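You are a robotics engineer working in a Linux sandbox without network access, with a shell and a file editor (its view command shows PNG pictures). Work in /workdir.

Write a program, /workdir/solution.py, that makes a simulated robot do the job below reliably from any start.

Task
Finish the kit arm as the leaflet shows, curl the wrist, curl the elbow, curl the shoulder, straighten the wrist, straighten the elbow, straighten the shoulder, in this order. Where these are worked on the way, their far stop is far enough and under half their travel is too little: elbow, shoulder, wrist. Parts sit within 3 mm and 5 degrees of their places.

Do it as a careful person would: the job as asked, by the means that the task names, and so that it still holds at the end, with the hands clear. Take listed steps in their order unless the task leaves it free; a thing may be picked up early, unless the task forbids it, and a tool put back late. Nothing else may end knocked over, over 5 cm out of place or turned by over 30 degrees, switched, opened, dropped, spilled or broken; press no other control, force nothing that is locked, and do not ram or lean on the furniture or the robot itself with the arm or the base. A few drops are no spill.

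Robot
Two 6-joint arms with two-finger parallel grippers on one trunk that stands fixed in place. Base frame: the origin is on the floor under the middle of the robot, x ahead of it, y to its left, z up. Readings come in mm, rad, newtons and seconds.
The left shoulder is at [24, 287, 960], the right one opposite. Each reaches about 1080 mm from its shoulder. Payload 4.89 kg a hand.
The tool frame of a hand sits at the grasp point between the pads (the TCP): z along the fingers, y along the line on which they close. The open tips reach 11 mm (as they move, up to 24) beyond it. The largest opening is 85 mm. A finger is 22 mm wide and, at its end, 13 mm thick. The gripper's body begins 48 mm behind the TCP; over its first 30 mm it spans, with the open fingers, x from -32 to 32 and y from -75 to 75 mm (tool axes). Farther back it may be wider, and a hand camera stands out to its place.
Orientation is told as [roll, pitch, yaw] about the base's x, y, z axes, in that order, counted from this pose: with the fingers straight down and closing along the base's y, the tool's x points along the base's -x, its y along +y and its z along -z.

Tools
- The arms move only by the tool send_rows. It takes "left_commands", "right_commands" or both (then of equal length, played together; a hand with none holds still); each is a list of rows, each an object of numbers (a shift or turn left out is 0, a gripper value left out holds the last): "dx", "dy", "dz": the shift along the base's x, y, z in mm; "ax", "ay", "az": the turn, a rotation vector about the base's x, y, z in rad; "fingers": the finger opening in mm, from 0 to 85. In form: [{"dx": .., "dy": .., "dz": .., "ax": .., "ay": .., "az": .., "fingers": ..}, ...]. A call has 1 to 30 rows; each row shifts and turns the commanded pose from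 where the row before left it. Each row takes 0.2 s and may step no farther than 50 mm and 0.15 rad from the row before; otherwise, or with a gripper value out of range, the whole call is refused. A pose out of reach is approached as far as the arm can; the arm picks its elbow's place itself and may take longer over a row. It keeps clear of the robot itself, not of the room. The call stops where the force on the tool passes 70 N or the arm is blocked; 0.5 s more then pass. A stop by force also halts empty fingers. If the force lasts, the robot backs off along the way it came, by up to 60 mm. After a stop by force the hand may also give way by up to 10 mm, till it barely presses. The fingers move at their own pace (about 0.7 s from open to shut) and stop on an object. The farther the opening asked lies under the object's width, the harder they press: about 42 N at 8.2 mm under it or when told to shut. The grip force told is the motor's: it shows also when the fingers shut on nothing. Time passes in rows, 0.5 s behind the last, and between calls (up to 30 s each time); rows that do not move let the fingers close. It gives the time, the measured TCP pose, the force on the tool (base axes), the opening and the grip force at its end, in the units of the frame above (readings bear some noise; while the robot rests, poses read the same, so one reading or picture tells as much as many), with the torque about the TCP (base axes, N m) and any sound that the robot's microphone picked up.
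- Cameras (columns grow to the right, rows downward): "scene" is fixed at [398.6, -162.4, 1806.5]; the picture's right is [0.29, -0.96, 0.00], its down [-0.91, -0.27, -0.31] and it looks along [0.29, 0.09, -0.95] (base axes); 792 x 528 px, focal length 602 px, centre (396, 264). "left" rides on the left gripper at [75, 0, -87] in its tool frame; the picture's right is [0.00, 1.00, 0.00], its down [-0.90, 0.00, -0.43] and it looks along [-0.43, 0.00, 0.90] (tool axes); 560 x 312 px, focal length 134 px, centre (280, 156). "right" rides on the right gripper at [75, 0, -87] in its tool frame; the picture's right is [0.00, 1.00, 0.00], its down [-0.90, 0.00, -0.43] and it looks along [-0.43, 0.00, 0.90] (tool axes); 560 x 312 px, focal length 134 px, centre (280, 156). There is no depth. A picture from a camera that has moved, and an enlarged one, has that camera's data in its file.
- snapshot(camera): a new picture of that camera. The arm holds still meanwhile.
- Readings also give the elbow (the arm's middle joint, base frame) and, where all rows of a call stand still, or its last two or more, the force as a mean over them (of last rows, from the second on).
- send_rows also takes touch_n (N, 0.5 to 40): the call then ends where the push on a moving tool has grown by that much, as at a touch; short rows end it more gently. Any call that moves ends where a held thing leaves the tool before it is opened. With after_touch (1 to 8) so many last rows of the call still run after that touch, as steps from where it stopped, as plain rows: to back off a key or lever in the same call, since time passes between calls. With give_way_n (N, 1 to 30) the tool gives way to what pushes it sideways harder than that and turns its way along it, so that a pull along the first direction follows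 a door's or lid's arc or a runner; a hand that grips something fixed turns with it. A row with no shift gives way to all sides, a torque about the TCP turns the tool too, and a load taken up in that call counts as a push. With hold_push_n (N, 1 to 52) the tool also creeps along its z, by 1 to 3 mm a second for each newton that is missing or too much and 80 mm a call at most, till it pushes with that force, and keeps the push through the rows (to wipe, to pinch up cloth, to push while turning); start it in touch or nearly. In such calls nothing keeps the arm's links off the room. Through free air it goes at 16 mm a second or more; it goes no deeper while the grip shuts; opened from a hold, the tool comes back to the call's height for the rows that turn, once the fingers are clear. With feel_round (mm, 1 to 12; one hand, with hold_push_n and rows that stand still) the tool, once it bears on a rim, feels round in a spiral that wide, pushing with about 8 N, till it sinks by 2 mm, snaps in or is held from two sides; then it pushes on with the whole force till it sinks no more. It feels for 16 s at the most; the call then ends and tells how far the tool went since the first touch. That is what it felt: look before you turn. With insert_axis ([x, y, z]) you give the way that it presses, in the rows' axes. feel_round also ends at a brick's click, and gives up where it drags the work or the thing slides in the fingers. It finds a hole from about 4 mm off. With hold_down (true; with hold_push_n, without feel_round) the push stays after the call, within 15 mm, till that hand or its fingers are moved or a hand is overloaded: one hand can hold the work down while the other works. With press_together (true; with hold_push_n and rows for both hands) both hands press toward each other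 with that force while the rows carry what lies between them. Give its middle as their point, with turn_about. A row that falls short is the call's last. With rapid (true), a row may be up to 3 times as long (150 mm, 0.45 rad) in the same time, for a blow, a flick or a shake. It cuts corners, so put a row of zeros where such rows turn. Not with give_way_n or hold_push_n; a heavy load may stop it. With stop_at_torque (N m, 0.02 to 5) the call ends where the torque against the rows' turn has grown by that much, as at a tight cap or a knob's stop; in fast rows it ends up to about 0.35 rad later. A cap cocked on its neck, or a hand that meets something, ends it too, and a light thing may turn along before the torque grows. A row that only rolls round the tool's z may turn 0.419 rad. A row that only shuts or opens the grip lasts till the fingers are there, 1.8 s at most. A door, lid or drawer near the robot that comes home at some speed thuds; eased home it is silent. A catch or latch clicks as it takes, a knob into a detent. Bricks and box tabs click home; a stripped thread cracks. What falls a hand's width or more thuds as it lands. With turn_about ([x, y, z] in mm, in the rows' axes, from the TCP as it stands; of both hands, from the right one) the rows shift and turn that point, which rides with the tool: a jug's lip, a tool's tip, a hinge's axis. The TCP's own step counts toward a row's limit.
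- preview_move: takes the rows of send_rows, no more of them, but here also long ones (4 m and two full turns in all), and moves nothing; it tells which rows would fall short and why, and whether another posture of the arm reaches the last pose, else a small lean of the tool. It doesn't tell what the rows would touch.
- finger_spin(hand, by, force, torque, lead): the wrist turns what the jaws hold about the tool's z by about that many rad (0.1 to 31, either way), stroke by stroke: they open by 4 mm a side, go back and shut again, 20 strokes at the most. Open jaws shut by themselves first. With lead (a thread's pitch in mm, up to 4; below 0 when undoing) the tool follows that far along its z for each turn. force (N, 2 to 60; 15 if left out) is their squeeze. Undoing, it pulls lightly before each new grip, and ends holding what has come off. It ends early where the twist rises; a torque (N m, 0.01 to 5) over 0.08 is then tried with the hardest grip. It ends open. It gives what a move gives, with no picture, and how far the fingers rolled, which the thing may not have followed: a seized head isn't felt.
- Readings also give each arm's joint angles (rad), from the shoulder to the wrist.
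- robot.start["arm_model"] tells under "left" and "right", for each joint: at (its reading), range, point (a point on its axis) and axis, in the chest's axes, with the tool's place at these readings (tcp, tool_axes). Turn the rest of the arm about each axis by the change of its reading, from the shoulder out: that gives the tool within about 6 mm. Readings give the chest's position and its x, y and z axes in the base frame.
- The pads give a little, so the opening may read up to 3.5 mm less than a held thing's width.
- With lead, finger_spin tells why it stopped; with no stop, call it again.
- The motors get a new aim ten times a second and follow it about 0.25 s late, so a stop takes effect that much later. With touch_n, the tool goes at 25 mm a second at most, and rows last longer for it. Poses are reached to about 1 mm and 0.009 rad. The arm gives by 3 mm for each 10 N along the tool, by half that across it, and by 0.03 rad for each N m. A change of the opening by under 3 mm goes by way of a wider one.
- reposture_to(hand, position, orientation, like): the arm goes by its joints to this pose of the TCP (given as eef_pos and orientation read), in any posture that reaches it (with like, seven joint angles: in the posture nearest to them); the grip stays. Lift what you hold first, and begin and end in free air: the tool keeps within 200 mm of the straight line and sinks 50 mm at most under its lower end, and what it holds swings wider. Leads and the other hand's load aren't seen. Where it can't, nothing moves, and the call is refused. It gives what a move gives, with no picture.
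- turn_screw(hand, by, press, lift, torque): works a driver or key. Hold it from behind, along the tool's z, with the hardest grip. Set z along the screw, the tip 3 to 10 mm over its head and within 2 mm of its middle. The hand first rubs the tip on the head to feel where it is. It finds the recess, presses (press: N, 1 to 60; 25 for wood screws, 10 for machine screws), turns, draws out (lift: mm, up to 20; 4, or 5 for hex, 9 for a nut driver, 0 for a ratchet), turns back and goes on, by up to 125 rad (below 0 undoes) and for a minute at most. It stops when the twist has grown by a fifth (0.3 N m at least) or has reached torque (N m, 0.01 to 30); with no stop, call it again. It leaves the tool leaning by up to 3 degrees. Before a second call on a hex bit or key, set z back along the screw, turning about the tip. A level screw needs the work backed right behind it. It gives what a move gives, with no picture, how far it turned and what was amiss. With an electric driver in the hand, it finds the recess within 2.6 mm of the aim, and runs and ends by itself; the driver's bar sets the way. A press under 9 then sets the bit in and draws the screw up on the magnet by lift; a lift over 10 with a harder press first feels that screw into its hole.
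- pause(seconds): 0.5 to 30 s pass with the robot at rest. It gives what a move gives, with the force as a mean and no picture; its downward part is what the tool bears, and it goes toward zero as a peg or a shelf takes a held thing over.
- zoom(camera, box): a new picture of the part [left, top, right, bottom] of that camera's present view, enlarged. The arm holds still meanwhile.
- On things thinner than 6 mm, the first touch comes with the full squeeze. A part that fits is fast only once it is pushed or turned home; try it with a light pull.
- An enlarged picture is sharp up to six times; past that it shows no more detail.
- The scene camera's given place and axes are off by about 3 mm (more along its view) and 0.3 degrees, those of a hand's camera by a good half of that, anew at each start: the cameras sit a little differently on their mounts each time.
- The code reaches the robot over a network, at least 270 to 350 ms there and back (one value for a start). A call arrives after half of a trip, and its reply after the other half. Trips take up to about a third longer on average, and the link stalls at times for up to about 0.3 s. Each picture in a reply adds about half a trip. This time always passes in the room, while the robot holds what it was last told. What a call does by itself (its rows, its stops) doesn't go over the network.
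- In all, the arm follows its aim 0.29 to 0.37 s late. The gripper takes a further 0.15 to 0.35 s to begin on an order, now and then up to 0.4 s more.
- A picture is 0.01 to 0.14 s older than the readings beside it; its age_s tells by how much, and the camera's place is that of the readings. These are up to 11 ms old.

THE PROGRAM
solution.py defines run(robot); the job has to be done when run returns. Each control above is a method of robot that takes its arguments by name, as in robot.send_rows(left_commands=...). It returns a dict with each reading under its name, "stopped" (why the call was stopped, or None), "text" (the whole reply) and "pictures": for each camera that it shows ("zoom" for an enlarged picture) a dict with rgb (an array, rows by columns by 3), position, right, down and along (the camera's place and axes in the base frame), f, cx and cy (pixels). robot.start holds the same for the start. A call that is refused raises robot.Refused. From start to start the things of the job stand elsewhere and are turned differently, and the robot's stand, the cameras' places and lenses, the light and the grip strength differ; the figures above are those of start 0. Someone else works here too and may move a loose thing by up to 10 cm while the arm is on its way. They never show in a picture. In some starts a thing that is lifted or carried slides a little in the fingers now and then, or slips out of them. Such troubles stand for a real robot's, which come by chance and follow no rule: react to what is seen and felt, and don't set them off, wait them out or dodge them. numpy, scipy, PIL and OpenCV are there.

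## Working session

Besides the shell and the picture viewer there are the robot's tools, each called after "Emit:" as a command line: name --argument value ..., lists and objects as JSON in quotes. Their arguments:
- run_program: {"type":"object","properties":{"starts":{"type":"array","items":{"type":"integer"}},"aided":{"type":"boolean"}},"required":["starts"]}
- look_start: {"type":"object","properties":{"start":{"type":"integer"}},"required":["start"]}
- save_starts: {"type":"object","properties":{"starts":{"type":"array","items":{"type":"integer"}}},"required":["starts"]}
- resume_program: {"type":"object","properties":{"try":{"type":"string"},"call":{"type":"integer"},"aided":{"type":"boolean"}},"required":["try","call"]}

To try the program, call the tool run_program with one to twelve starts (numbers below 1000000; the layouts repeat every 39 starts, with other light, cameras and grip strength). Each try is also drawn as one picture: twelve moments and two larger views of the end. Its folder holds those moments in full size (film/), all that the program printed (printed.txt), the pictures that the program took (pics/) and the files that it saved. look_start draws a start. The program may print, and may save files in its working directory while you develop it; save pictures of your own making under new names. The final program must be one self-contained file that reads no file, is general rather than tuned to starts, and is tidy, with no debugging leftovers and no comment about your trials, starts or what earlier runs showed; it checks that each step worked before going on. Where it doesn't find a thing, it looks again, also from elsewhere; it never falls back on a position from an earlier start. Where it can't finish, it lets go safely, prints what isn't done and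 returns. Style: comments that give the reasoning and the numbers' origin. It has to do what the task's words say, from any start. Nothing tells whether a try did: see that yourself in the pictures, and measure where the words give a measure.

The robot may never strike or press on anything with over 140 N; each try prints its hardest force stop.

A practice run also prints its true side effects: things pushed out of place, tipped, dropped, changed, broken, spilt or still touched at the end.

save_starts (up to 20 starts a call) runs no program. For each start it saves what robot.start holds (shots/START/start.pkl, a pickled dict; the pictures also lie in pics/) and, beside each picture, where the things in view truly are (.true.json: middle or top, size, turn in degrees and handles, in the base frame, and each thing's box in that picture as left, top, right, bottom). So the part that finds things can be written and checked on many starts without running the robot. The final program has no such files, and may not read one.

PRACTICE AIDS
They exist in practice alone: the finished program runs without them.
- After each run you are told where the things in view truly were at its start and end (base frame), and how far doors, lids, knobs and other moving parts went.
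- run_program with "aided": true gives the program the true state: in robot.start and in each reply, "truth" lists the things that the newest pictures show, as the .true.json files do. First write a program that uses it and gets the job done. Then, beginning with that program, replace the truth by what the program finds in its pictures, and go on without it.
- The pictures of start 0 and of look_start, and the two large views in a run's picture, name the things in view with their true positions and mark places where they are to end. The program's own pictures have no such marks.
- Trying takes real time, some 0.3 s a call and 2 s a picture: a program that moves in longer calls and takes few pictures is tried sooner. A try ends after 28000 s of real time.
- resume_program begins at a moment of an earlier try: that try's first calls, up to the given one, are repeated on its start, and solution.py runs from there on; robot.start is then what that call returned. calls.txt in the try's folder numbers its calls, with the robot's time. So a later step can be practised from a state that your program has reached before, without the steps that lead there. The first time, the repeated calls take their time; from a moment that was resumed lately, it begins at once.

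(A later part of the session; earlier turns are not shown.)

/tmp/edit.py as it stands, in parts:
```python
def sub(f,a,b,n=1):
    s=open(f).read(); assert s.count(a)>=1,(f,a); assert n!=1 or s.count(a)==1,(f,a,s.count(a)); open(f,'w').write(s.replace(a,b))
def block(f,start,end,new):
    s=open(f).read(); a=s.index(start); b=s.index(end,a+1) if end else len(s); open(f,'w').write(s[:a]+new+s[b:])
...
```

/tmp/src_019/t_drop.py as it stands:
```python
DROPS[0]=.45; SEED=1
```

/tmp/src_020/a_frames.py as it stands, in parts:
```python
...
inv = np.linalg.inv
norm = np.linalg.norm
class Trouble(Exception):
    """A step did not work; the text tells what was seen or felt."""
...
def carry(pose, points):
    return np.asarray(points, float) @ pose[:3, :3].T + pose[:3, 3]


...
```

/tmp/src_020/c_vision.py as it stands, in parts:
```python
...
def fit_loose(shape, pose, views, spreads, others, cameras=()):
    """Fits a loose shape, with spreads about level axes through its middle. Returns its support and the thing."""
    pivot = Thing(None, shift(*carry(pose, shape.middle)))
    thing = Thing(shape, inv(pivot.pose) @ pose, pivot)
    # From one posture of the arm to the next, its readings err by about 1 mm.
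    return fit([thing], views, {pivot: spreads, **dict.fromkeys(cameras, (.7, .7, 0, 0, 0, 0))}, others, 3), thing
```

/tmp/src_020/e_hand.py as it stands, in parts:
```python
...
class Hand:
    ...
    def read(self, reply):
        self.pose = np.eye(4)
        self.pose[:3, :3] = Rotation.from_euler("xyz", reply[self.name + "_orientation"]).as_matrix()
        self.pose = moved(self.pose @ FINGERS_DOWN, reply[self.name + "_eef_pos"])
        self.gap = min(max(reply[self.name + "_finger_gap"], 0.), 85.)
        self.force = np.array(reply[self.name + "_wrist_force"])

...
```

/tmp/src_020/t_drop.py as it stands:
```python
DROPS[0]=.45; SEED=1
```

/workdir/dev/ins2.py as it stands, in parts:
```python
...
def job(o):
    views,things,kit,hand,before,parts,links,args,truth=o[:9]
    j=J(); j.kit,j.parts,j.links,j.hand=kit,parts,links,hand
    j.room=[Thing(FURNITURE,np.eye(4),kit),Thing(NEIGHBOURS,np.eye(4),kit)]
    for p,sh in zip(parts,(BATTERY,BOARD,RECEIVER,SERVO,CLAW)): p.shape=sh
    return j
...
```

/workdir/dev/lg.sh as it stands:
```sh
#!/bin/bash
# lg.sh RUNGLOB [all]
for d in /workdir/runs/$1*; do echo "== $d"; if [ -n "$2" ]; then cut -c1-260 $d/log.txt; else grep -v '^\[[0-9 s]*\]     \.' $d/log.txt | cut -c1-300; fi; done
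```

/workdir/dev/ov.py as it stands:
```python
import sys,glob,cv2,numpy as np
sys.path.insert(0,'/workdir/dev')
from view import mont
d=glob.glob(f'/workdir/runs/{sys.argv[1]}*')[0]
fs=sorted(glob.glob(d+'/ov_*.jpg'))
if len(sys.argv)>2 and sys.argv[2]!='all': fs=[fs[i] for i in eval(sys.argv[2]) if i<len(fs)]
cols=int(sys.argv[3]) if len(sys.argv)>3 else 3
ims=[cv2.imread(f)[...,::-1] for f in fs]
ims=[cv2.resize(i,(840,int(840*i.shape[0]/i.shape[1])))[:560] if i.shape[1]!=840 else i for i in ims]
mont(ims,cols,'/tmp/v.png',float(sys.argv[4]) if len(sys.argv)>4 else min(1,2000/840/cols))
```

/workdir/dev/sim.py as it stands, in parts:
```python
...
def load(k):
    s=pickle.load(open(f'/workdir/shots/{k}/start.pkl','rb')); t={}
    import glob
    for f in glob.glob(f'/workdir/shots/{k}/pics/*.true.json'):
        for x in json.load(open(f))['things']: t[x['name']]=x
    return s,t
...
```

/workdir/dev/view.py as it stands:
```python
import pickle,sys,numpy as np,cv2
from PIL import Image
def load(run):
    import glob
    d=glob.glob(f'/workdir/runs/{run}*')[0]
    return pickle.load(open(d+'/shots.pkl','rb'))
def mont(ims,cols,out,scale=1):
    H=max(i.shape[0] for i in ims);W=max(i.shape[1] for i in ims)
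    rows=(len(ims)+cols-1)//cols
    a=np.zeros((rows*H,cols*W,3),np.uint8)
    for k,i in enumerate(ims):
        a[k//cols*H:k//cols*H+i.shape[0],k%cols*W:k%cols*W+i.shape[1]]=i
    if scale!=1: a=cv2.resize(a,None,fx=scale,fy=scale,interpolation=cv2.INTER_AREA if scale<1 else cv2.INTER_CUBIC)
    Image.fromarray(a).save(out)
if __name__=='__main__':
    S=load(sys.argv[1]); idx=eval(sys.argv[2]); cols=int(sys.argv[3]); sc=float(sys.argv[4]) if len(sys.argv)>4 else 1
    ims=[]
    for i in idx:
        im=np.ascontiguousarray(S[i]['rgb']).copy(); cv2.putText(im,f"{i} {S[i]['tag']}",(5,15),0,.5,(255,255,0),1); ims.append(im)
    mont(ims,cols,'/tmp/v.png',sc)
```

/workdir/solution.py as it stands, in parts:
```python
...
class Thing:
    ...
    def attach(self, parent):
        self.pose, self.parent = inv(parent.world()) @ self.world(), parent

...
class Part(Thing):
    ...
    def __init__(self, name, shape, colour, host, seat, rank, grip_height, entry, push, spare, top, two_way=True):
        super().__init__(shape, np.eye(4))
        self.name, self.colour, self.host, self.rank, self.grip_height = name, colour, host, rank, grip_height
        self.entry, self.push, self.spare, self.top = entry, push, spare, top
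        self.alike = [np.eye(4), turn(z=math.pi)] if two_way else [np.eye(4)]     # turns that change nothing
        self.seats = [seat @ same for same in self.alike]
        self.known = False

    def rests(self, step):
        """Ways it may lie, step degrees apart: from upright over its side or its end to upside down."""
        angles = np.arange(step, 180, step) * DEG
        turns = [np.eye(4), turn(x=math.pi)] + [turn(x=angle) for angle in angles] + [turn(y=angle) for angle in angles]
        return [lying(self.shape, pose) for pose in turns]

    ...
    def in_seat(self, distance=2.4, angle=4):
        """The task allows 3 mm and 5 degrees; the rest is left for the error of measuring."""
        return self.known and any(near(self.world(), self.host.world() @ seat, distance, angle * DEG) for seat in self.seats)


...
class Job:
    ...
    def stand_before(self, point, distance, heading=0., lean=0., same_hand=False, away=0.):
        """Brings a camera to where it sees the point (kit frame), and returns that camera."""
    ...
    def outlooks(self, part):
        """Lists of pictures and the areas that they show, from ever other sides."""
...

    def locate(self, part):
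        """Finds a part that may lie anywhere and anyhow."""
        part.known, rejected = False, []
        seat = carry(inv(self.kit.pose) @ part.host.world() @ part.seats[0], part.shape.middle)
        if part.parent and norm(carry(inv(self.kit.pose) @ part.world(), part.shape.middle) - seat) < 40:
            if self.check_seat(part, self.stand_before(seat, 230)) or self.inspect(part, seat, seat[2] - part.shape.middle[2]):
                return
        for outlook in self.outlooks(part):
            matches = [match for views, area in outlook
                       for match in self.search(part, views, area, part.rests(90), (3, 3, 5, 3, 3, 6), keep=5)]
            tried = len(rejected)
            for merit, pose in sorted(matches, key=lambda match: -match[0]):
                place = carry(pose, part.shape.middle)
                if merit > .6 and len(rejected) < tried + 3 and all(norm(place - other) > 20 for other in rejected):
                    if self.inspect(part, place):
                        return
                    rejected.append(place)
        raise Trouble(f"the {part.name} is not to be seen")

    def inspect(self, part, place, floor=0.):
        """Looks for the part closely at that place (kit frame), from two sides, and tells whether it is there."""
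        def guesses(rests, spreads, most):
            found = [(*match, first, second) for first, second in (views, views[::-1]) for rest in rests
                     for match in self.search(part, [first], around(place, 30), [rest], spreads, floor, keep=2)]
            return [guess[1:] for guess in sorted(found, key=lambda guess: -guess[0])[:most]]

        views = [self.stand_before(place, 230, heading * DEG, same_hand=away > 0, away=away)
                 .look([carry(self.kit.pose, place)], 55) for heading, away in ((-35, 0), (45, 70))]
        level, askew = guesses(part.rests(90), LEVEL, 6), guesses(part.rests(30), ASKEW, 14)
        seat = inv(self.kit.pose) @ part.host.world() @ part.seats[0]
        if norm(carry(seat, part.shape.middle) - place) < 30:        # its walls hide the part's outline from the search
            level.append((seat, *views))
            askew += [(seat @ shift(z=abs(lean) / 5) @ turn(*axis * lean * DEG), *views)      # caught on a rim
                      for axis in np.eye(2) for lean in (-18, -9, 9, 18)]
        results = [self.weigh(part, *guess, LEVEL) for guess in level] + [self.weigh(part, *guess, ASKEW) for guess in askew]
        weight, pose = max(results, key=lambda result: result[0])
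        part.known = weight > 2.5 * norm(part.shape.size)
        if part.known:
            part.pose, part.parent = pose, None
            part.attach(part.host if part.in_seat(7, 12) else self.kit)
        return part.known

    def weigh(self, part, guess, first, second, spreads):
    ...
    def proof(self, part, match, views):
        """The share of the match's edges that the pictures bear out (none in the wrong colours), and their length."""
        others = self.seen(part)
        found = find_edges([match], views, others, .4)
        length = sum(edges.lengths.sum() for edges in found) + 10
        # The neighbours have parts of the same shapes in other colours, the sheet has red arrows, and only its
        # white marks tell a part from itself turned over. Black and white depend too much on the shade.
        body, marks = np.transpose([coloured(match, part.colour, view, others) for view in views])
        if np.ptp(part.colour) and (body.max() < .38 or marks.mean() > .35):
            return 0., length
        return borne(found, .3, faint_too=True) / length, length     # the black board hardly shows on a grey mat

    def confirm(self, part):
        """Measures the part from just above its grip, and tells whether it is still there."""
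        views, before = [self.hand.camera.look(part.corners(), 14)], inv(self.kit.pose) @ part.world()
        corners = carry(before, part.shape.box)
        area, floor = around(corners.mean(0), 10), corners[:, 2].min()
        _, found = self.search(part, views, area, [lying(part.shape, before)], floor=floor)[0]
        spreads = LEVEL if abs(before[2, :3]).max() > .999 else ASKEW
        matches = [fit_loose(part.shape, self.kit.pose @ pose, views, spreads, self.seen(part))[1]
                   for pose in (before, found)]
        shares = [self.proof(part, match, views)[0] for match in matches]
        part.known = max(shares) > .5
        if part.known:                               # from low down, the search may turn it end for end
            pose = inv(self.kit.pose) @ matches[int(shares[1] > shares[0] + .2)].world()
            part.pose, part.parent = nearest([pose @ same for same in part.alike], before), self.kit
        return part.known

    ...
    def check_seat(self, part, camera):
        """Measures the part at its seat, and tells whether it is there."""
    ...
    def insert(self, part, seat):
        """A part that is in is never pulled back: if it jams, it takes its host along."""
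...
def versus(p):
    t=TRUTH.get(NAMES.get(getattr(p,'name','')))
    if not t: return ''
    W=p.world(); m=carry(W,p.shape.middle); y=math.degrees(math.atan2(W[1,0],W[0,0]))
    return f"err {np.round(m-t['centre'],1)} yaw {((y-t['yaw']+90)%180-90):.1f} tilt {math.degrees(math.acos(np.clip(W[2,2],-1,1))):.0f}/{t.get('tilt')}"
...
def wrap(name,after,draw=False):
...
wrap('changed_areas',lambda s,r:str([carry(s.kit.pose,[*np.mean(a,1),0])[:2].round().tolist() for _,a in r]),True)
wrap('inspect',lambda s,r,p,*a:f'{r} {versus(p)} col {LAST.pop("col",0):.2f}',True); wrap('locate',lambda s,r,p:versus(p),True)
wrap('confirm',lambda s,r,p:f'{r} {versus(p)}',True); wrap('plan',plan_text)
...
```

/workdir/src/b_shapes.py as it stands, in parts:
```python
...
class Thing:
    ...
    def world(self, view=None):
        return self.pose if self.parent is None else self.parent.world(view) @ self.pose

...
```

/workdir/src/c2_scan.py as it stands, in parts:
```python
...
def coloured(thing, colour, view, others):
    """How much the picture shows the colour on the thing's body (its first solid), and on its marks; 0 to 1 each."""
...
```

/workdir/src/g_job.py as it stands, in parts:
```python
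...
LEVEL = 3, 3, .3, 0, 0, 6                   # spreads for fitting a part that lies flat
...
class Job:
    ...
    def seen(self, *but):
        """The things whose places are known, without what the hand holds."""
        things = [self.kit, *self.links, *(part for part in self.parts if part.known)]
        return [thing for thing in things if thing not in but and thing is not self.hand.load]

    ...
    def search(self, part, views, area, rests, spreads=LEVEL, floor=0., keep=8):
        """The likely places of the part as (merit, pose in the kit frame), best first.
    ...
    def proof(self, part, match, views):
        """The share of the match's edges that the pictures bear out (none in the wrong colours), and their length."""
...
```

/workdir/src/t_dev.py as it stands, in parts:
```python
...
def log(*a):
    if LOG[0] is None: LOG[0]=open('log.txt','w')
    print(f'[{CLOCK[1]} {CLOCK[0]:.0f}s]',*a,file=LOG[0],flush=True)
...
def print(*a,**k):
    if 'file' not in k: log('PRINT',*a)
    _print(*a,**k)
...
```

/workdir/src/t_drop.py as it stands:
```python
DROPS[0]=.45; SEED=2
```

```bash
cd /workdir; python dev/ov.py 021_start128 "[28,29,30]" 3; python - <<'EOF'
import cv2,numpy as np,glob
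a=cv2.imread('/tmp/v.png'); f=sorted(glob.glob('/workdir/runs/021_start133/pics/*'))
b=cv2.imread(sorted(glob.glob('/workdir/runs/021_start133/film/*'))[-1]); print(b.shape, sorted(glob.glob('/workdir/runs/021_start133/film/*'))[-3:])
b=cv2.resize(b,(a.shape[1]//2,int(b.shape[0]*a.shape[1]/2/b.shape[1])))
c=cv2.resize(cv2.imread(glob.glob('/workdir/runs/021_start133/pics/000_scene.png')[0]),b.shape[1::-1]) if glob.glob('/workdir/runs/021_start133/pics/000_scene.png') else b*0
d=np.hstack([b,c]); cv2.imwrite('/tmp/v.png',np.vstack([a[:,:d.shape[1]],d]))
EOF
```

```text
(400, 640, 3) ['/workdir/runs/021_start133/film/09_1107s.png', '/workdir/runs/021_start133/film/10_1309s.png', '/workdir/runs/021_start133/film/11_1460s.png']
```

View /tmp/v.png

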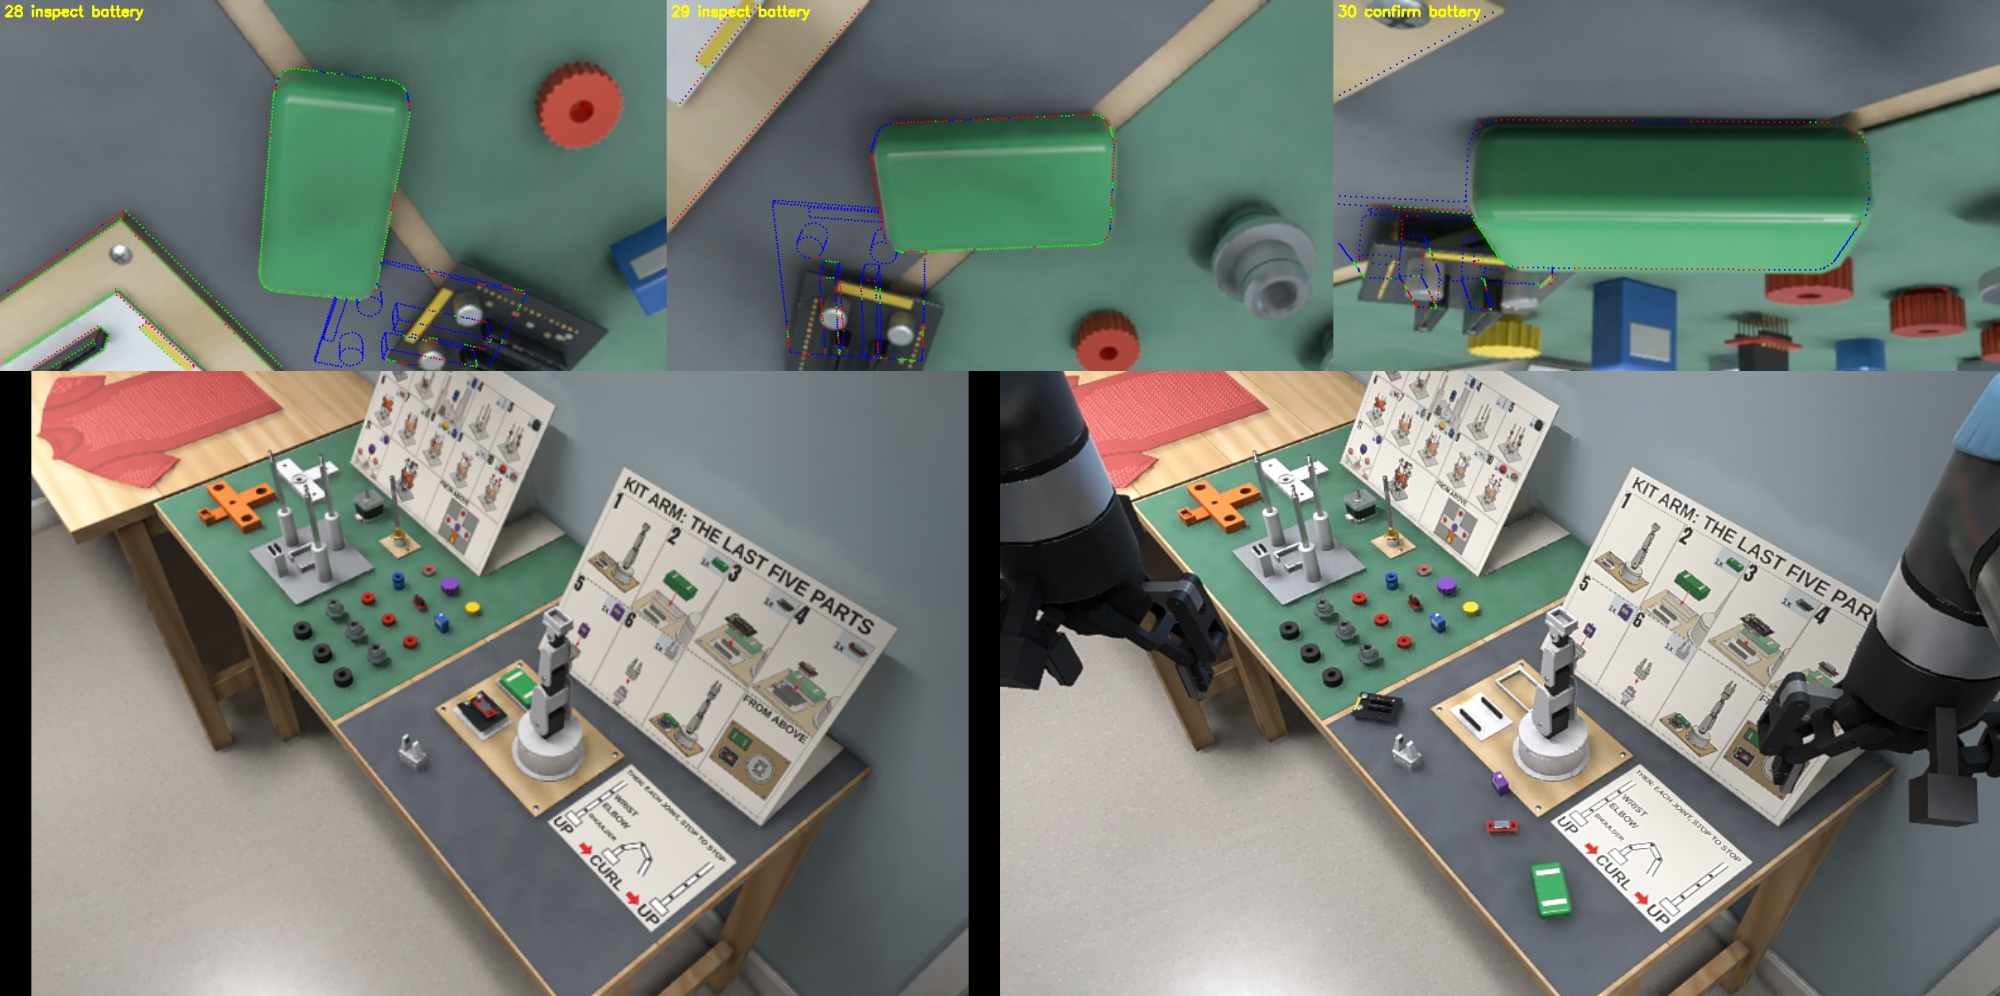

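```bash
cd /workdir; cat > /tmp/a.py <<'EOF'
import re,glob,numpy as np,math
for d in sorted(glob.glob('/workdir/runs/0[12]*')):
    try: L=open(d+'/log.txt').read().split('\n')
    except: continue
    kit=None; part=None; tp=0
    for i,l in enumerate(L):
        m=re.search(r'survey.*kit (\S+) (\S+) \S+ \| \S+ \S+ (\S+)',l)
        if m: kit=list(map(float,m.groups()))
        m=re.search(r'(\d+)s\] pick_up (.*) -> ',l)
        if m: part=m.group(2); tp=int(m.group(1))
        test='TEST DROP' in l; nat='     . ' in l and 'left the tool' in l
        if not(test or nat) or not kit or 'claw' not in str(part): continue
        if test: p=np.array(re.search(r'\[([^\[]*)\]$',l).group(1).split(),float)
        else: p=np.array(re.search(r'\[([-\d., ]*)\] F',l).group(1).split(','),float)
        a=math.radians(kit[2]); Rm=np.array([[math.cos(a),math.sin(a)],[-math.sin(a),math.cos(a)]]); K=lambda q:(Rm@(q[:2]-kit[:2])).round().astype(int)
        end=None
        for k in L[i+1:]:
            m=re.search(r'search '+part+r' \d.*true \[(.*)\]',k)
            if m: end=np.array(m.group(1).split(','),float)
            if re.search(r'plan '+part+' ->',k): break
        lost=not any(re.search(r'plan '+part+' ->',k) for k in L[i+1:])
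        print(d[14:].replace('_start',':'),'T' if test else 'N',part[-5:].strip(),K(p),'h',round(p[2]-742),'->','LOST' if lost else end is not None and (K(end),round(float(np.linalg.norm(end[:2]-p[:2])))))
EOF
python /tmp/a.py | sed 's/array//' | paste - - | column -t -s$'\t'
```

```text
bash: column: command not found
```

```bash
cd /workdir; python /tmp/a.py | sed 's/array//;s/  */ /g'
```

```text
017:10 N servo [ 8 -52] h 295 -> (([ 78, -192]), 156)
017:10 N servo [-53 -36] h 266 -> (([ 78, -192]), 204)
017:15 N claw [-1 3] h 316 -> (([95, 86]), 127)
019:41 T claw [-78 -58] h 258 -> (([-75, -50]), 9)
019:45 T claw [ -14 -142] h 180 -> (([-68, -79]), 83)
019:47 T claw [-62 -60] h 249 -> (([-57, -57]), 6)
019:50 T servo [-133 -139] h 106 -> (([ -95, -125]), 41)
019:53 T servo [-44 -69] h 271 -> (([-146, -191]), 159)
020:52 T servo [-62 12] h 267 -> (([-114, -52]), 82)
020:52 N servo [-48 -8] h 286 -> (([ 56, -89]), 132)
020:53 T servo [-44 -69] h 271 -> (([-46, -91]), 23)
020:53 T claw [-145 -152] h 92 -> (([-166, -186]), 40)
020:53 N claw [-145 -152] h 91 -> (([-166, -186]), 40)
020:81 T claw [ -45 -145] h 91 -> (([ -45, -147]), 1)
020:86 T servo [-156 -31] h 98 -> (([-155, -30]), 1)
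020:88 T servo [ 14 -84] h 210 -> (([ 18, -219]), 135)
020:90 T servo [ -38 -159] h 98 -> (([ -39, -157]), 2)
020:95 T claw [-31 198] h 90 -> (([-55, 240]), 48)
020:97 T claw [ -43 -160] h 191 -> LOST
021:118 T servo [-78 -75] h 214 -> (([-123, -188]), 121)
021:118 T claw [-53 -11] h 288 -> (([-143, -72]), 109)
021:119 T servo [-81 37] h 198 -> LOST
021:121 T servo [-103 11] h 233 -> (([-102, 11]), 1)
021:122 T claw [-124 -8] h 100 -> (([-124, -6]), 1)
021:125 N servo [-99 -10] h 245 -> (([-140, -27]), 44)
021:125 T claw [-143 -121] h 91 -> (([-90, -98]), 58)
021:125 N claw [-134 -80] h 92 -> (([-128, -70]), 12)
021:126 T servo [-40 -66] h 300 -> (([-34, -60]), 8)
021:126 T claw [-12 -51] h 313 -> (([-103, -136]), 125)
021:130 T claw [-70 -92] h 257 -> (([ -29, -166]), 84)
021:133 T servo [-54 13] h 298 -> LOST
021:134 T servo [-136 -156] h 148 -> (([-140, -137]), 19)
021:134 N servo [-20 -5] h 318 -> (([ -63, -128]), 131)
021:134 T claw [ 27 -177] h 91 -> (([ 27, -176]), 1)
021:136 T servo [ 3 -145] h 195 -> (([-16, -81]), 67)
```

```bash
cd /workdir; for s in 122 125; do dev/lg.sh 021_start$s all | grep -v 'search' | grep -B11 -A1 'PRINT.*did not come up' | cut -c1-210; done; dev/lg.sh 021_start123 | grep -B2 -A4 'PRINT.*no longer' | grep -v search | cut -c1-150
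```

```text
[63 178s]     . l 15  49.0 [457.2, -120.7, 828.1] F [1.2, 0.0, 0.3] T [-0.02, -0.05, -0.01] gap 49.5 0.0  
[64 178s] confirm battery ->  True err [ 0.3 -0.1 -0.2] yaw -0.6 tilt 0/0 share 0.66 ov28-28 cpu 1
[65 182s]     . l 10 {'touch_n': 6}  [459.1, -111.4, 776.8] F [0.5, -0.1, -0.8] T [0.06, 0.02, -0.03] gap 49.5 0.1  
[66 184s]     . l 1   [458.2, -112.3, 774.8] F [-0.3, 0.2, 1.1] T [0.0, -0.01, -0.01] gap 49.5 0.1  
[67 185s]     . l 1   [458.3, -112.1, 773.9] F [-0.5, -0.5, 0.9] T [0.01, -0.03, 0.01] gap 49.5 0.1  
[68 186s]     . l 1   [459.2, -111.5, 773.8] F [0.3, 0.3, 0.3] T [0.06, 0.02, 0.01] gap 49.5 0.0  
[69 188s]     . l 3  0.0 [459.5, -111.7, 774.0] F [0.1, 0.2, -0.1] T [-0.03, 0.04, -0.02] gap 36.7 40.1  
[70 192s]     . l 13 {'touch_n': 8}  [459.1, -112.1, 835.4] F [-0.6, 0.5, 0.2] T [0.0, 0.0, -0.03] gap 0.0 31.6 stopped in row 13 (left hand): the held thing left the tool; the commanded pose is now the measure
[71 194s]     . l 3  49.0 [459.2, -112.1, 835.4] F [0.7, -0.5, 0.7] T [0.01, 0.02, 0.01] gap 49.5 0.0  
[72 196s]     . l 4   [457.2, -121.2, 889.2] F [-0.5, -0.7, -0.6] T [-0.02, 0.03, 0.02] gap 49.5 0.0  
[72 196s] pick_up battery -> FAIL Trouble('the battery did not come up')   cpu 0
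[72 196s] PRINT the battery did not come up
[72 196s] free_hand ->    cpu 0
[489 1340s] plan claw ->  left w34/46 t[30, 60] h0.7/3 REGRIP  cpu 2
[490 1367s]     . l 6  46.3 [427.5, 63.1, 819.3] F [0.3, 0.3, 0.1] T [-0.01, 0.0, 0.0] gap 46.8 0.1  
[491 1367s] confirm claw ->  True err [ 1.4  0.2 -0.6] yaw 0.4 tilt 90/90 share 0.72 ov147-147 cpu 1
[492 1372s]     . l 10 {'touch_n': 6}  [455.1, 67.0, 774.5] F [-0.4, 0.0, 0.0] T [-0.01, 0.03, 0.03] gap 46.8 0.0  
[493 1373s]     . l 1   [455.8, 68.0, 772.3] F [0.9, 0.2, 0.6] T [0.01, 0.01, 0.0] gap 46.8 0.1  
[494 1374s]     . l 1   [455.5, 68.0, 771.5] F [0.4, 0.9, 0.6] T [0.05, 0.0, 0.02] gap 46.8 0.1  
[495 1376s]     . l 3  0.0 [455.5, 68.1, 771.6] F [0.7, -0.4, 0.3] T [0.0, -0.02, -0.03] gap 34.0 37.6  
[496 1380s]     . l 13 {'touch_n': 8}  [455.2, 68.5, 833.5] F [-0.2, -0.3, 0.2] T [0.02, 0.01, -0.03] gap 0.0 30.8 stopped in row 13 (left hand): the held thing left the tool; the commanded pose is now the meas
[497 1382s]     . l 3  46.3 [455.2, 68.5, 833.4] F [0.2, 0.0, 0.2] T [-0.01, 0.01, -0.01] gap 46.2 0.0  
[498 1384s]     . l 4   [428.3, 64.4, 881.5] F [0.3, 0.6, 0.4] T [0.04, -0.01, 0.01] gap 46.2 0.1  
[498 1384s] pick_up claw -> FAIL Trouble('the claw did not come up')   cpu 0
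[498 1384s] PRINT the claw did not come up
[498 1384s] free_hand ->    cpu 0
[72 209s] confirm battery ->  False err [ 0.  -0.4 -0.3] yaw -0.2 tilt 1/0 share 0.75 ov30-30 cpu 1
[72 209s] PRINT the battery is no longer where it was
[72 209s] free_hand ->    cpu 0
[74 216s] check_seat battery left ->  False at -0.1 -0.7 -1.6 | -0.0 0.6 -0.4 err [  4.2 -10.1 -10. ] yaw -54.4 tilt 1/0 ev 0.00 share 0.27 ov31-31 cp
[78 224s] inspect battery ->  True err [ 0.9  0.5 -1.4] yaw -0.2 tilt 0/0 col 0.37 share 0.24 ov32-33 cpu 15
[78 224s] locate battery ->  err [ 0.9  0.5 -1.4] yaw -0.2 tilt 0/0 share 0.24 ov31-33 cpu 15
```

```bash
cd /workdir; python dev/ov.py 021_start123 "[30,32,33]" 3; cat > /tmp/a.py <<'EOF'
ARGS=[]; __name__='x'
exec(open('/workdir/dev/cf1.py').read().split('rows=[]')[0].split('\n',1)[1])
for f in ['021_start123/snap_072_confirm','021_start123/snap_078_inspect']+[f[14:-4] for f in sorted(glob.glob('/workdir/runs/021_start128/snap_*_confirm.pkl'))[1:4]]:
    o=load('/workdir/runs/'+f+'.pkl'); part=o[7][0]; j=job(o)
    m=fit_loose(part.shape,part.world(),o[0][-1:],LEVEL,j.seen(part))[1]
    print(f,[np.round(coloured(m,part.colour,v,j.seen(part)),2) for v in o[0]],j.proof(part,m,o[0][-1:]))
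EOF
python /tmp/a.py
```

```text
021_start123/snap_072_confirm [array([0.35, 0.07], dtype=float32)] (0.0, np.float64(361.3624627057941))
021_start123/snap_078_inspect [array([0.54, 0.09], dtype=float32), array([0.5 , 0.06], dtype=float32)] (np.float64(0.9162192660753378), np.float64(368.07654832341865))
021_start128/snap_068_confirm [array([0.8, 0. ], dtype=float32)] (np.float64(0.444724050269634), np.float64(234.43076066852342))
021_start128/snap_104_confirm [array([0.8, 0. ], dtype=float32)] (np.float64(0.4357945373206646), np.float64(234.43076066852342))
021_start128/snap_144_confirm [array([0.81, 0.  ], dtype=float32)] (np.float64(0.4085209451519052), np.float64(234.43076066852342))
```

View /tmp/v.png

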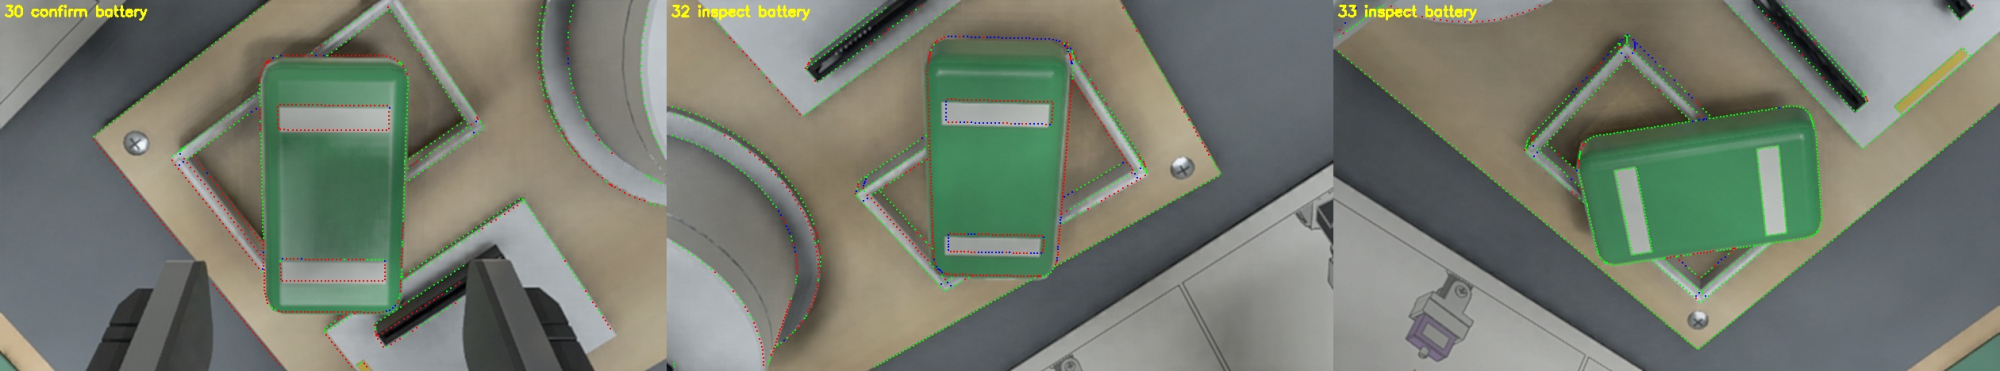

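```bash
cd /workdir; cat > /tmp/e1.py <<'EOF'
import sys; sys.path.insert(0,'/workdir/dev')
from edit import *
block(G,'    def locate(self, part):','        def guesses(','''    def suspects(self, part):
        """Places (kit frame) where the part may lie: from each outlook, the three likeliest that are new."""
        places = []
        for outlook in self.outlooks(part):
            matches = [match for views, area in outlook
                       for match in self.search(part, views, area, part.rests(90), (3, 3, 5, 3, 3, 6), keep=5)]
            most = len(places) + 3
            for merit, pose in sorted(matches, key=lambda match: -match[0]):
                place = carry(pose, part.shape.middle)
                if merit > .6 and len(places) < most and all(norm(place - other) > 20 for other in places):
                    places.append(place)
                    yield place

    def locate(self, part):
        """Finds a part that may lie anywhere and anyhow.

        In lengths of the part, its weight is mostly over 3.5, and that of something else mostly under 2.5.
        """
        part.known, places, size = False, zip(self.suspects(part), itertools.repeat(0.)), norm(part.shape.size)
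        seat = carry(inv(self.kit.pose) @ part.host.world() @ part.seats[0], part.shape.middle)
        if part.parent and norm(carry(inv(self.kit.pose) @ part.world(), part.shape.middle) - seat) < 40:
            if self.check_seat(part, self.stand_before(seat, 230)):
                return
            places = itertools.chain([(seat, seat[2] - part.shape.middle[2])], places)
        best = 0., None
        for place, floor in places:
            best = max(best, self.inspect(part, place, floor), key=lambda result: result[0])
            if best[0] > 3.5 * size:
                break
        if best[0] < 2.5 * size:
            raise Trouble(f"the {part.name} is not to be seen")
        part.pose, part.parent, part.known = best[1], self.kit, True
        if part.in_seat(7, 12):
            part.attach(part.host)

    def inspect(self, part, place, floor):
        """Looks for the part closely at that place, from two sides. Returns a weight and a pose (kit frame)."""
''')
sub(G,'''        weight, pose = max(results, key=lambda result: result[0])
        part.known = weight > 2.5 * norm(part.shape.size)
        if part.known:
            part.pose, part.parent = pose, None
            part.attach(part.host if part.in_seat(7, 12) else self.kit)
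        return part.known
''','''        weight, pose = max(results, key=lambda result: result[0])
        return weight, inv(self.kit.pose) @ pose
''')
sub(G,'''        part.known = max(shares) > .5
        if part.known:                               # from low down, the search may turn it end for end
            pose = inv(self.kit.pose) @ matches[int(shares[1] > shares[0] + .2)].world()
''','''        # If it has been missed and found again since, it is this picture that shows it badly.
        part.known = max(shares) > .5 or part.missed
        part.missed = not part.known
        if part.known:                               # from low down, the search may turn it end for end
            pose = inv(self.kit.pose) @ matches[int(shares[1] > max(shares[0] + .2, .5))].world()
''')
sub(G,'''        self.seats = [seat @ same for same in self.alike]
        self.known = False
''','''        self.seats = [seat @ same for same in self.alike]
        self.known = self.missed = False
''')
sub(G,'body.max() < .38','body.max() < .33')
sub(T,'''wrap('inspect',lambda s,r,p,*a:f'{r} {versus(p)} col {LAST.pop("col",0):.2f}',True)''','''def ins_text(s,r,p,*a):
    q=copy.copy(p); q.pose,q.parent=r[1],s.kit
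    return f'w {r[0]/norm(p.shape.size):.1f} {versus(q)}'
wrap('inspect',ins_text,True)''')
EOF
python /tmp/e1.py; dev/build.sh; python - <<'EOF'
import ast,re
s=open('/workdir/solution.py').read(); ast.parse(s)
print(len(s.split('\n')),[(i+1,len(l)) for i,l in enumerate(s.split('\n')) if len(l)>120])
EOF
cat src/a_frames.py src/d_arm.py; python -m pyflakes solution.py 2>&1 | head
```

```text
1754 [(382, 121), (1078, 125), (1180, 124), (1343, 125), (1489, 122)]
"""Finishes the kit arm and works its three joints from stop to stop.

Things are found by sliding their outlines over the pictures, and measured by fitting their edges.
Grips and paths are chosen by trying many against a model of the robot and of what stands around it.
"""
import contextlib
import copy
import functools
import itertools
import math
import re
from collections import Counter, namedtuple

import cv2
import numpy as np
from scipy.spatial import ConvexHull
from scipy.spatial.transform import Rotation

DEG = math.pi / 180
inv = np.linalg.inv
norm = np.linalg.norm


class Trouble(Exception):
    """A step did not work; the text tells what was seen or felt."""


# ---------------------------------------------------------------- frames
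# A pose is a 4 x 4 matrix. Lengths are in mm, angles in rad.

def shift(x=0., y=0., z=0.):
    pose = np.eye(4)
    pose[:3, 3] = x, y, z
    return pose


def turn(x=0., y=0., z=0.):
    pose = np.eye(4)
    pose[:3, :3] = Rotation.from_rotvec([x, y, z]).as_matrix()
    return pose


def carry(pose, points):
    return np.asarray(points, float) @ pose[:3, :3].T + pose[:3, 3]


def moved(pose, by):
    """The pose shifted along the base's axes."""
    return shift(*by) @ pose


def step_between(a, b):
    """Shift and rotation vector, in the base's axes, that take pose a to pose b."""
    return b[:3, 3] - a[:3, 3], Rotation.from_matrix(b[:3, :3] @ a[:3, :3].T).as_rotvec()


def near(a, b, distance, angle):
    way, spin = step_between(a, b)
    return norm(way) < distance and norm(spin) < angle


def nearest(poses, other):
    """That one of the poses which is turned least from the other."""
    return min(poses, key=lambda pose: norm(step_between(pose, other)[1]))


def line(a, b, stride, swing=.13, fewest=1):
    """Poses from a (left out) to b, at most stride mm and swing rad apart."""
    way, spin = step_between(a, b)
    count = max(fewest, math.ceil(norm(way) / stride), math.ceil(norm(spin) / swing))
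    share = np.arange(1, count + 1)[:, None] / count
    poses = np.tile(np.eye(4), (count, 1, 1))
    poses[:, :3, :3] = Rotation.from_rotvec(share * spin).as_matrix() @ a[:3, :3]
    poses[:, :3, 3] = a[:3, 3] + share * way
    return list(poses)


FINGERS_DOWN = turn(y=math.pi)     # the tool's axes at orientation [0, 0, 0]


# ---------------------------------------------------------------- the robot's body
# Link lengths and joint ranges are those of robot.start["arm_model"]; the ranges are cut by
# 0.1 rad or more, and joint 5 keeps off 0 and pi, where the wrist would have to flip.
JOINT_LOW = np.array([-2.8, -1.5, .25, -1., .25, -2.95])
JOINT_HIGH = np.array([2.8, 1.8, 2.7, 4.6, 2.8, 2.95])
# Balls that cover an arm: 4 on the upper arm, 8 on the forearm, 10 on the wrist.
ARM_RADII = np.array([65] * 5 + [55] + [50] * 4 + [62] * 4 + [54] * 4 + [50] * 2 + [44] * 2, float)
DESK_HEIGHT = 740.         # a usual desk; only where the search for the kit begins


def tip_reach(gap):
    """How far the finger tips stand beyond the TCP: they swing on 57.5 mm links, 11 mm when open."""
    return math.sqrt(57.5 ** 2 - (gap / 2 - 5.7) ** 2) - 33


def posture(side, poses):
    """Joint angles and the centres of the arm's balls at each tool pose (side: left 1, right -1).

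    This is the posture that the robot starts in and keeps: elbow up, wrist ahead of the forearm.
    """
    def dot(a, b):
        return (a * b).sum(-1)

    poses = np.reshape(poses, (-1, 4, 4))
    base, up = np.array([60., 420 * side, 960]), np.array([0., 0, 1])
    tool_x, tool_z = poses[:, :3, 0], poses[:, :3, 2]
    wrist = poses[:, :3, 3] - 242 * tool_z - base
    heading = np.arctan2(wrist[:, 1], wrist[:, 0]) + side * np.arcsin((134 / norm(wrist[:, :2], axis=1)).clip(0, 1))
    ahead = np.stack([np.cos(heading), np.sin(heading), 0 * heading], 1)
    inward = side * np.cross(ahead, up)
    link = side * np.cross(inward, tool_z)
    link /= norm(link, axis=1)[:, None] + 1e-9
    knee = wrist - 100 * link
    end = knee - 134 * inward
    bend = np.arccos(((dot(end, end) - 425 ** 2 - 392 ** 2) / (2 * 425 * 392)).clip(-1, 1))
    lean = np.arctan2(dot(end, ahead), end[:, 2]) - np.arctan2(392 * np.sin(bend), 425 + 392 * np.cos(bend))
    elbow = 425 * (np.sin(lean)[:, None] * ahead + np.cos(lean)[:, None] * up)
    joints = np.stack([-side * heading, lean, bend, lean + bend - np.arctan2(-link[:, 2], dot(link, ahead)),
                       np.arccos(dot(tool_z, inward).clip(-1, 1)),
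                       side * np.arctan2(dot(np.cross(link, tool_x), tool_z), -dot(link, tool_x))], 1)
    balls = ([138 * inward + k / 3 * elbow for k in range(4)] + [elbow + k / 6 * (end - elbow) for k in range(7)]
             + [end - 30 * inward, end + 67 * inward, knee, knee - 25 * link, knee + 50 * link]
             + [wrist + k * tool_z for k in (0, -25, 40, 70, 100, 120)])
    return joints, base + np.stack(balls, 1)


def joint_room(joints):
    """How far (rad) the joint nearest to its limit is from it; below 0 the pose is out of reach."""
    return np.minimum(joints - JOINT_LOW, JOINT_HIGH - joints).min(-1)


def hand_balls(gap):
    """Balls (x, y, z, radius in the tool frame) that cover a hand; on the fingers they are points."""
    tip, inner = tip_reach(gap), gap / 2
    half = [(x, inner + y, tip - z, 0) for x in (-11, 11) for y in (0, 13) for z in (0, 5, 11, 18, 26, 35)]
    half += [(x, inner + y, tip, 0) for x in (-5.5, 0, 5.5) for y in (0, 6.5, 13)]
    half += [(x, inner + 6.5, tip, 0) for x in (-11, 11)]
    # The inner link swings with the finger; the outer one stays spread even when the hand is shut.
    inner_link = np.linspace((7, inner + 7.5, tip - 44.3, 8), (12, 13.2, -77.5, 10), 6)
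    outer_link = np.linspace((6, 68.5, -41, 9), (6, 62.5, -88, 9), 5)
    half += [(s * x, y, z, r) for x, y, z, r in (*inner_link, *outer_link) for s in (-1, 1)]
    half += [(0, inner + 16, tip - 47, 10), (0, inner + 25.5, tip - 51, 10)]                 # the finger's heel
    half += [(0, 10, -68, 23), (0, 22, -87, 25), (0, 48, -83, 13)]                          # palm
    rest = [(82, 0, -100, 26), (55, 0, -115, 18), (-41, 0, -95, 23), (-41, 0, -112, 23)]    # camera, mount, plug
    return np.array(half + [(x, -y, z, r) for x, y, z, r in half] + rest, float)


def parking_place(side, lens):
    """A pose where the arm is out of the other one's way and out of the scene camera's sight of the table."""
    eye, along = np.array(lens["position"]), np.array(lens["along"])
    middle = eye + along * (DESK_HEIGHT - eye[2]) / along[2]
    rays = np.array([middle + (x, y, 0) for x, y in itertools.product(range(-250, 251, 50), repeat=2)]) - eye
    rays /= norm(rays, axis=1)[:, None]

    def hidden(pose):
        balls = hand_balls(85)
        centres = np.vstack([posture(side, pose)[1][0], carry(pose, balls[:, :3])]) - eye
        return (norm(np.cross(rays[:, None], centres), axis=2) < np.r_[ARM_RADII, balls[:, 3]]).any(1).sum() // 4

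    places = (300, 410, 1200), (220, 270, 1200), (300, 300, 1300), (220, 600, 1200)
    return min((moved(FINGERS_DOWN, [x, y * side, z]) for x, y, z in places), key=hidden)


def hand_screen(gap):
    """What the fingers and their links hide from the hand's own camera."""
    tip = tip_reach(gap)
    return Shape([solid for s in (-1, 1) for solid in (
        block(0, s * (gap / 2 + 6.7), 23.5, 15, tip - 45, tip + .7),
        block(0, s * (gap / 2 + 16), 40, 36, tip - 52, tip - 36) + block(0, s * 35, 42, 70, -90, -89),
        block(0, s * 66, 28, 22, -97, -34))], spacing=50)


def finger_ends(gap):
    """The fingers as the hand's camera sees them: 22 mm wide with 5 mm corners, 1.6 mm of rubber on 5.1 of metal."""
    tip = tip_reach(gap) - .33
    rim = [(s * (6 + 5 * math.cos(a)), tip - 5 + 5 * math.sin(a))
           for s in (-1, 1) for a in np.linspace(0, math.pi / 2, 5)] + [(-11, tip - 37.4), (11, tip - 37.4)]
    return Shape([[(x, s * (gap / 2 + y), z) for x, z in rim for y in layer]
                  for s in (-1, 1) for layer in ((.07, 1.6), (1.6, 6.7))], spacing=1.4)
python3.13: No module named pyflakes
```

```bash
cd /workdir; echo 'DROPS[0]=.45; SEED=3' > src/t_drop.py; dev/build.sh t_dev.py t_drop.py; rm -rf /tmp/src_022; cp -r src /tmp/src_022
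```

```text
(no output)
```

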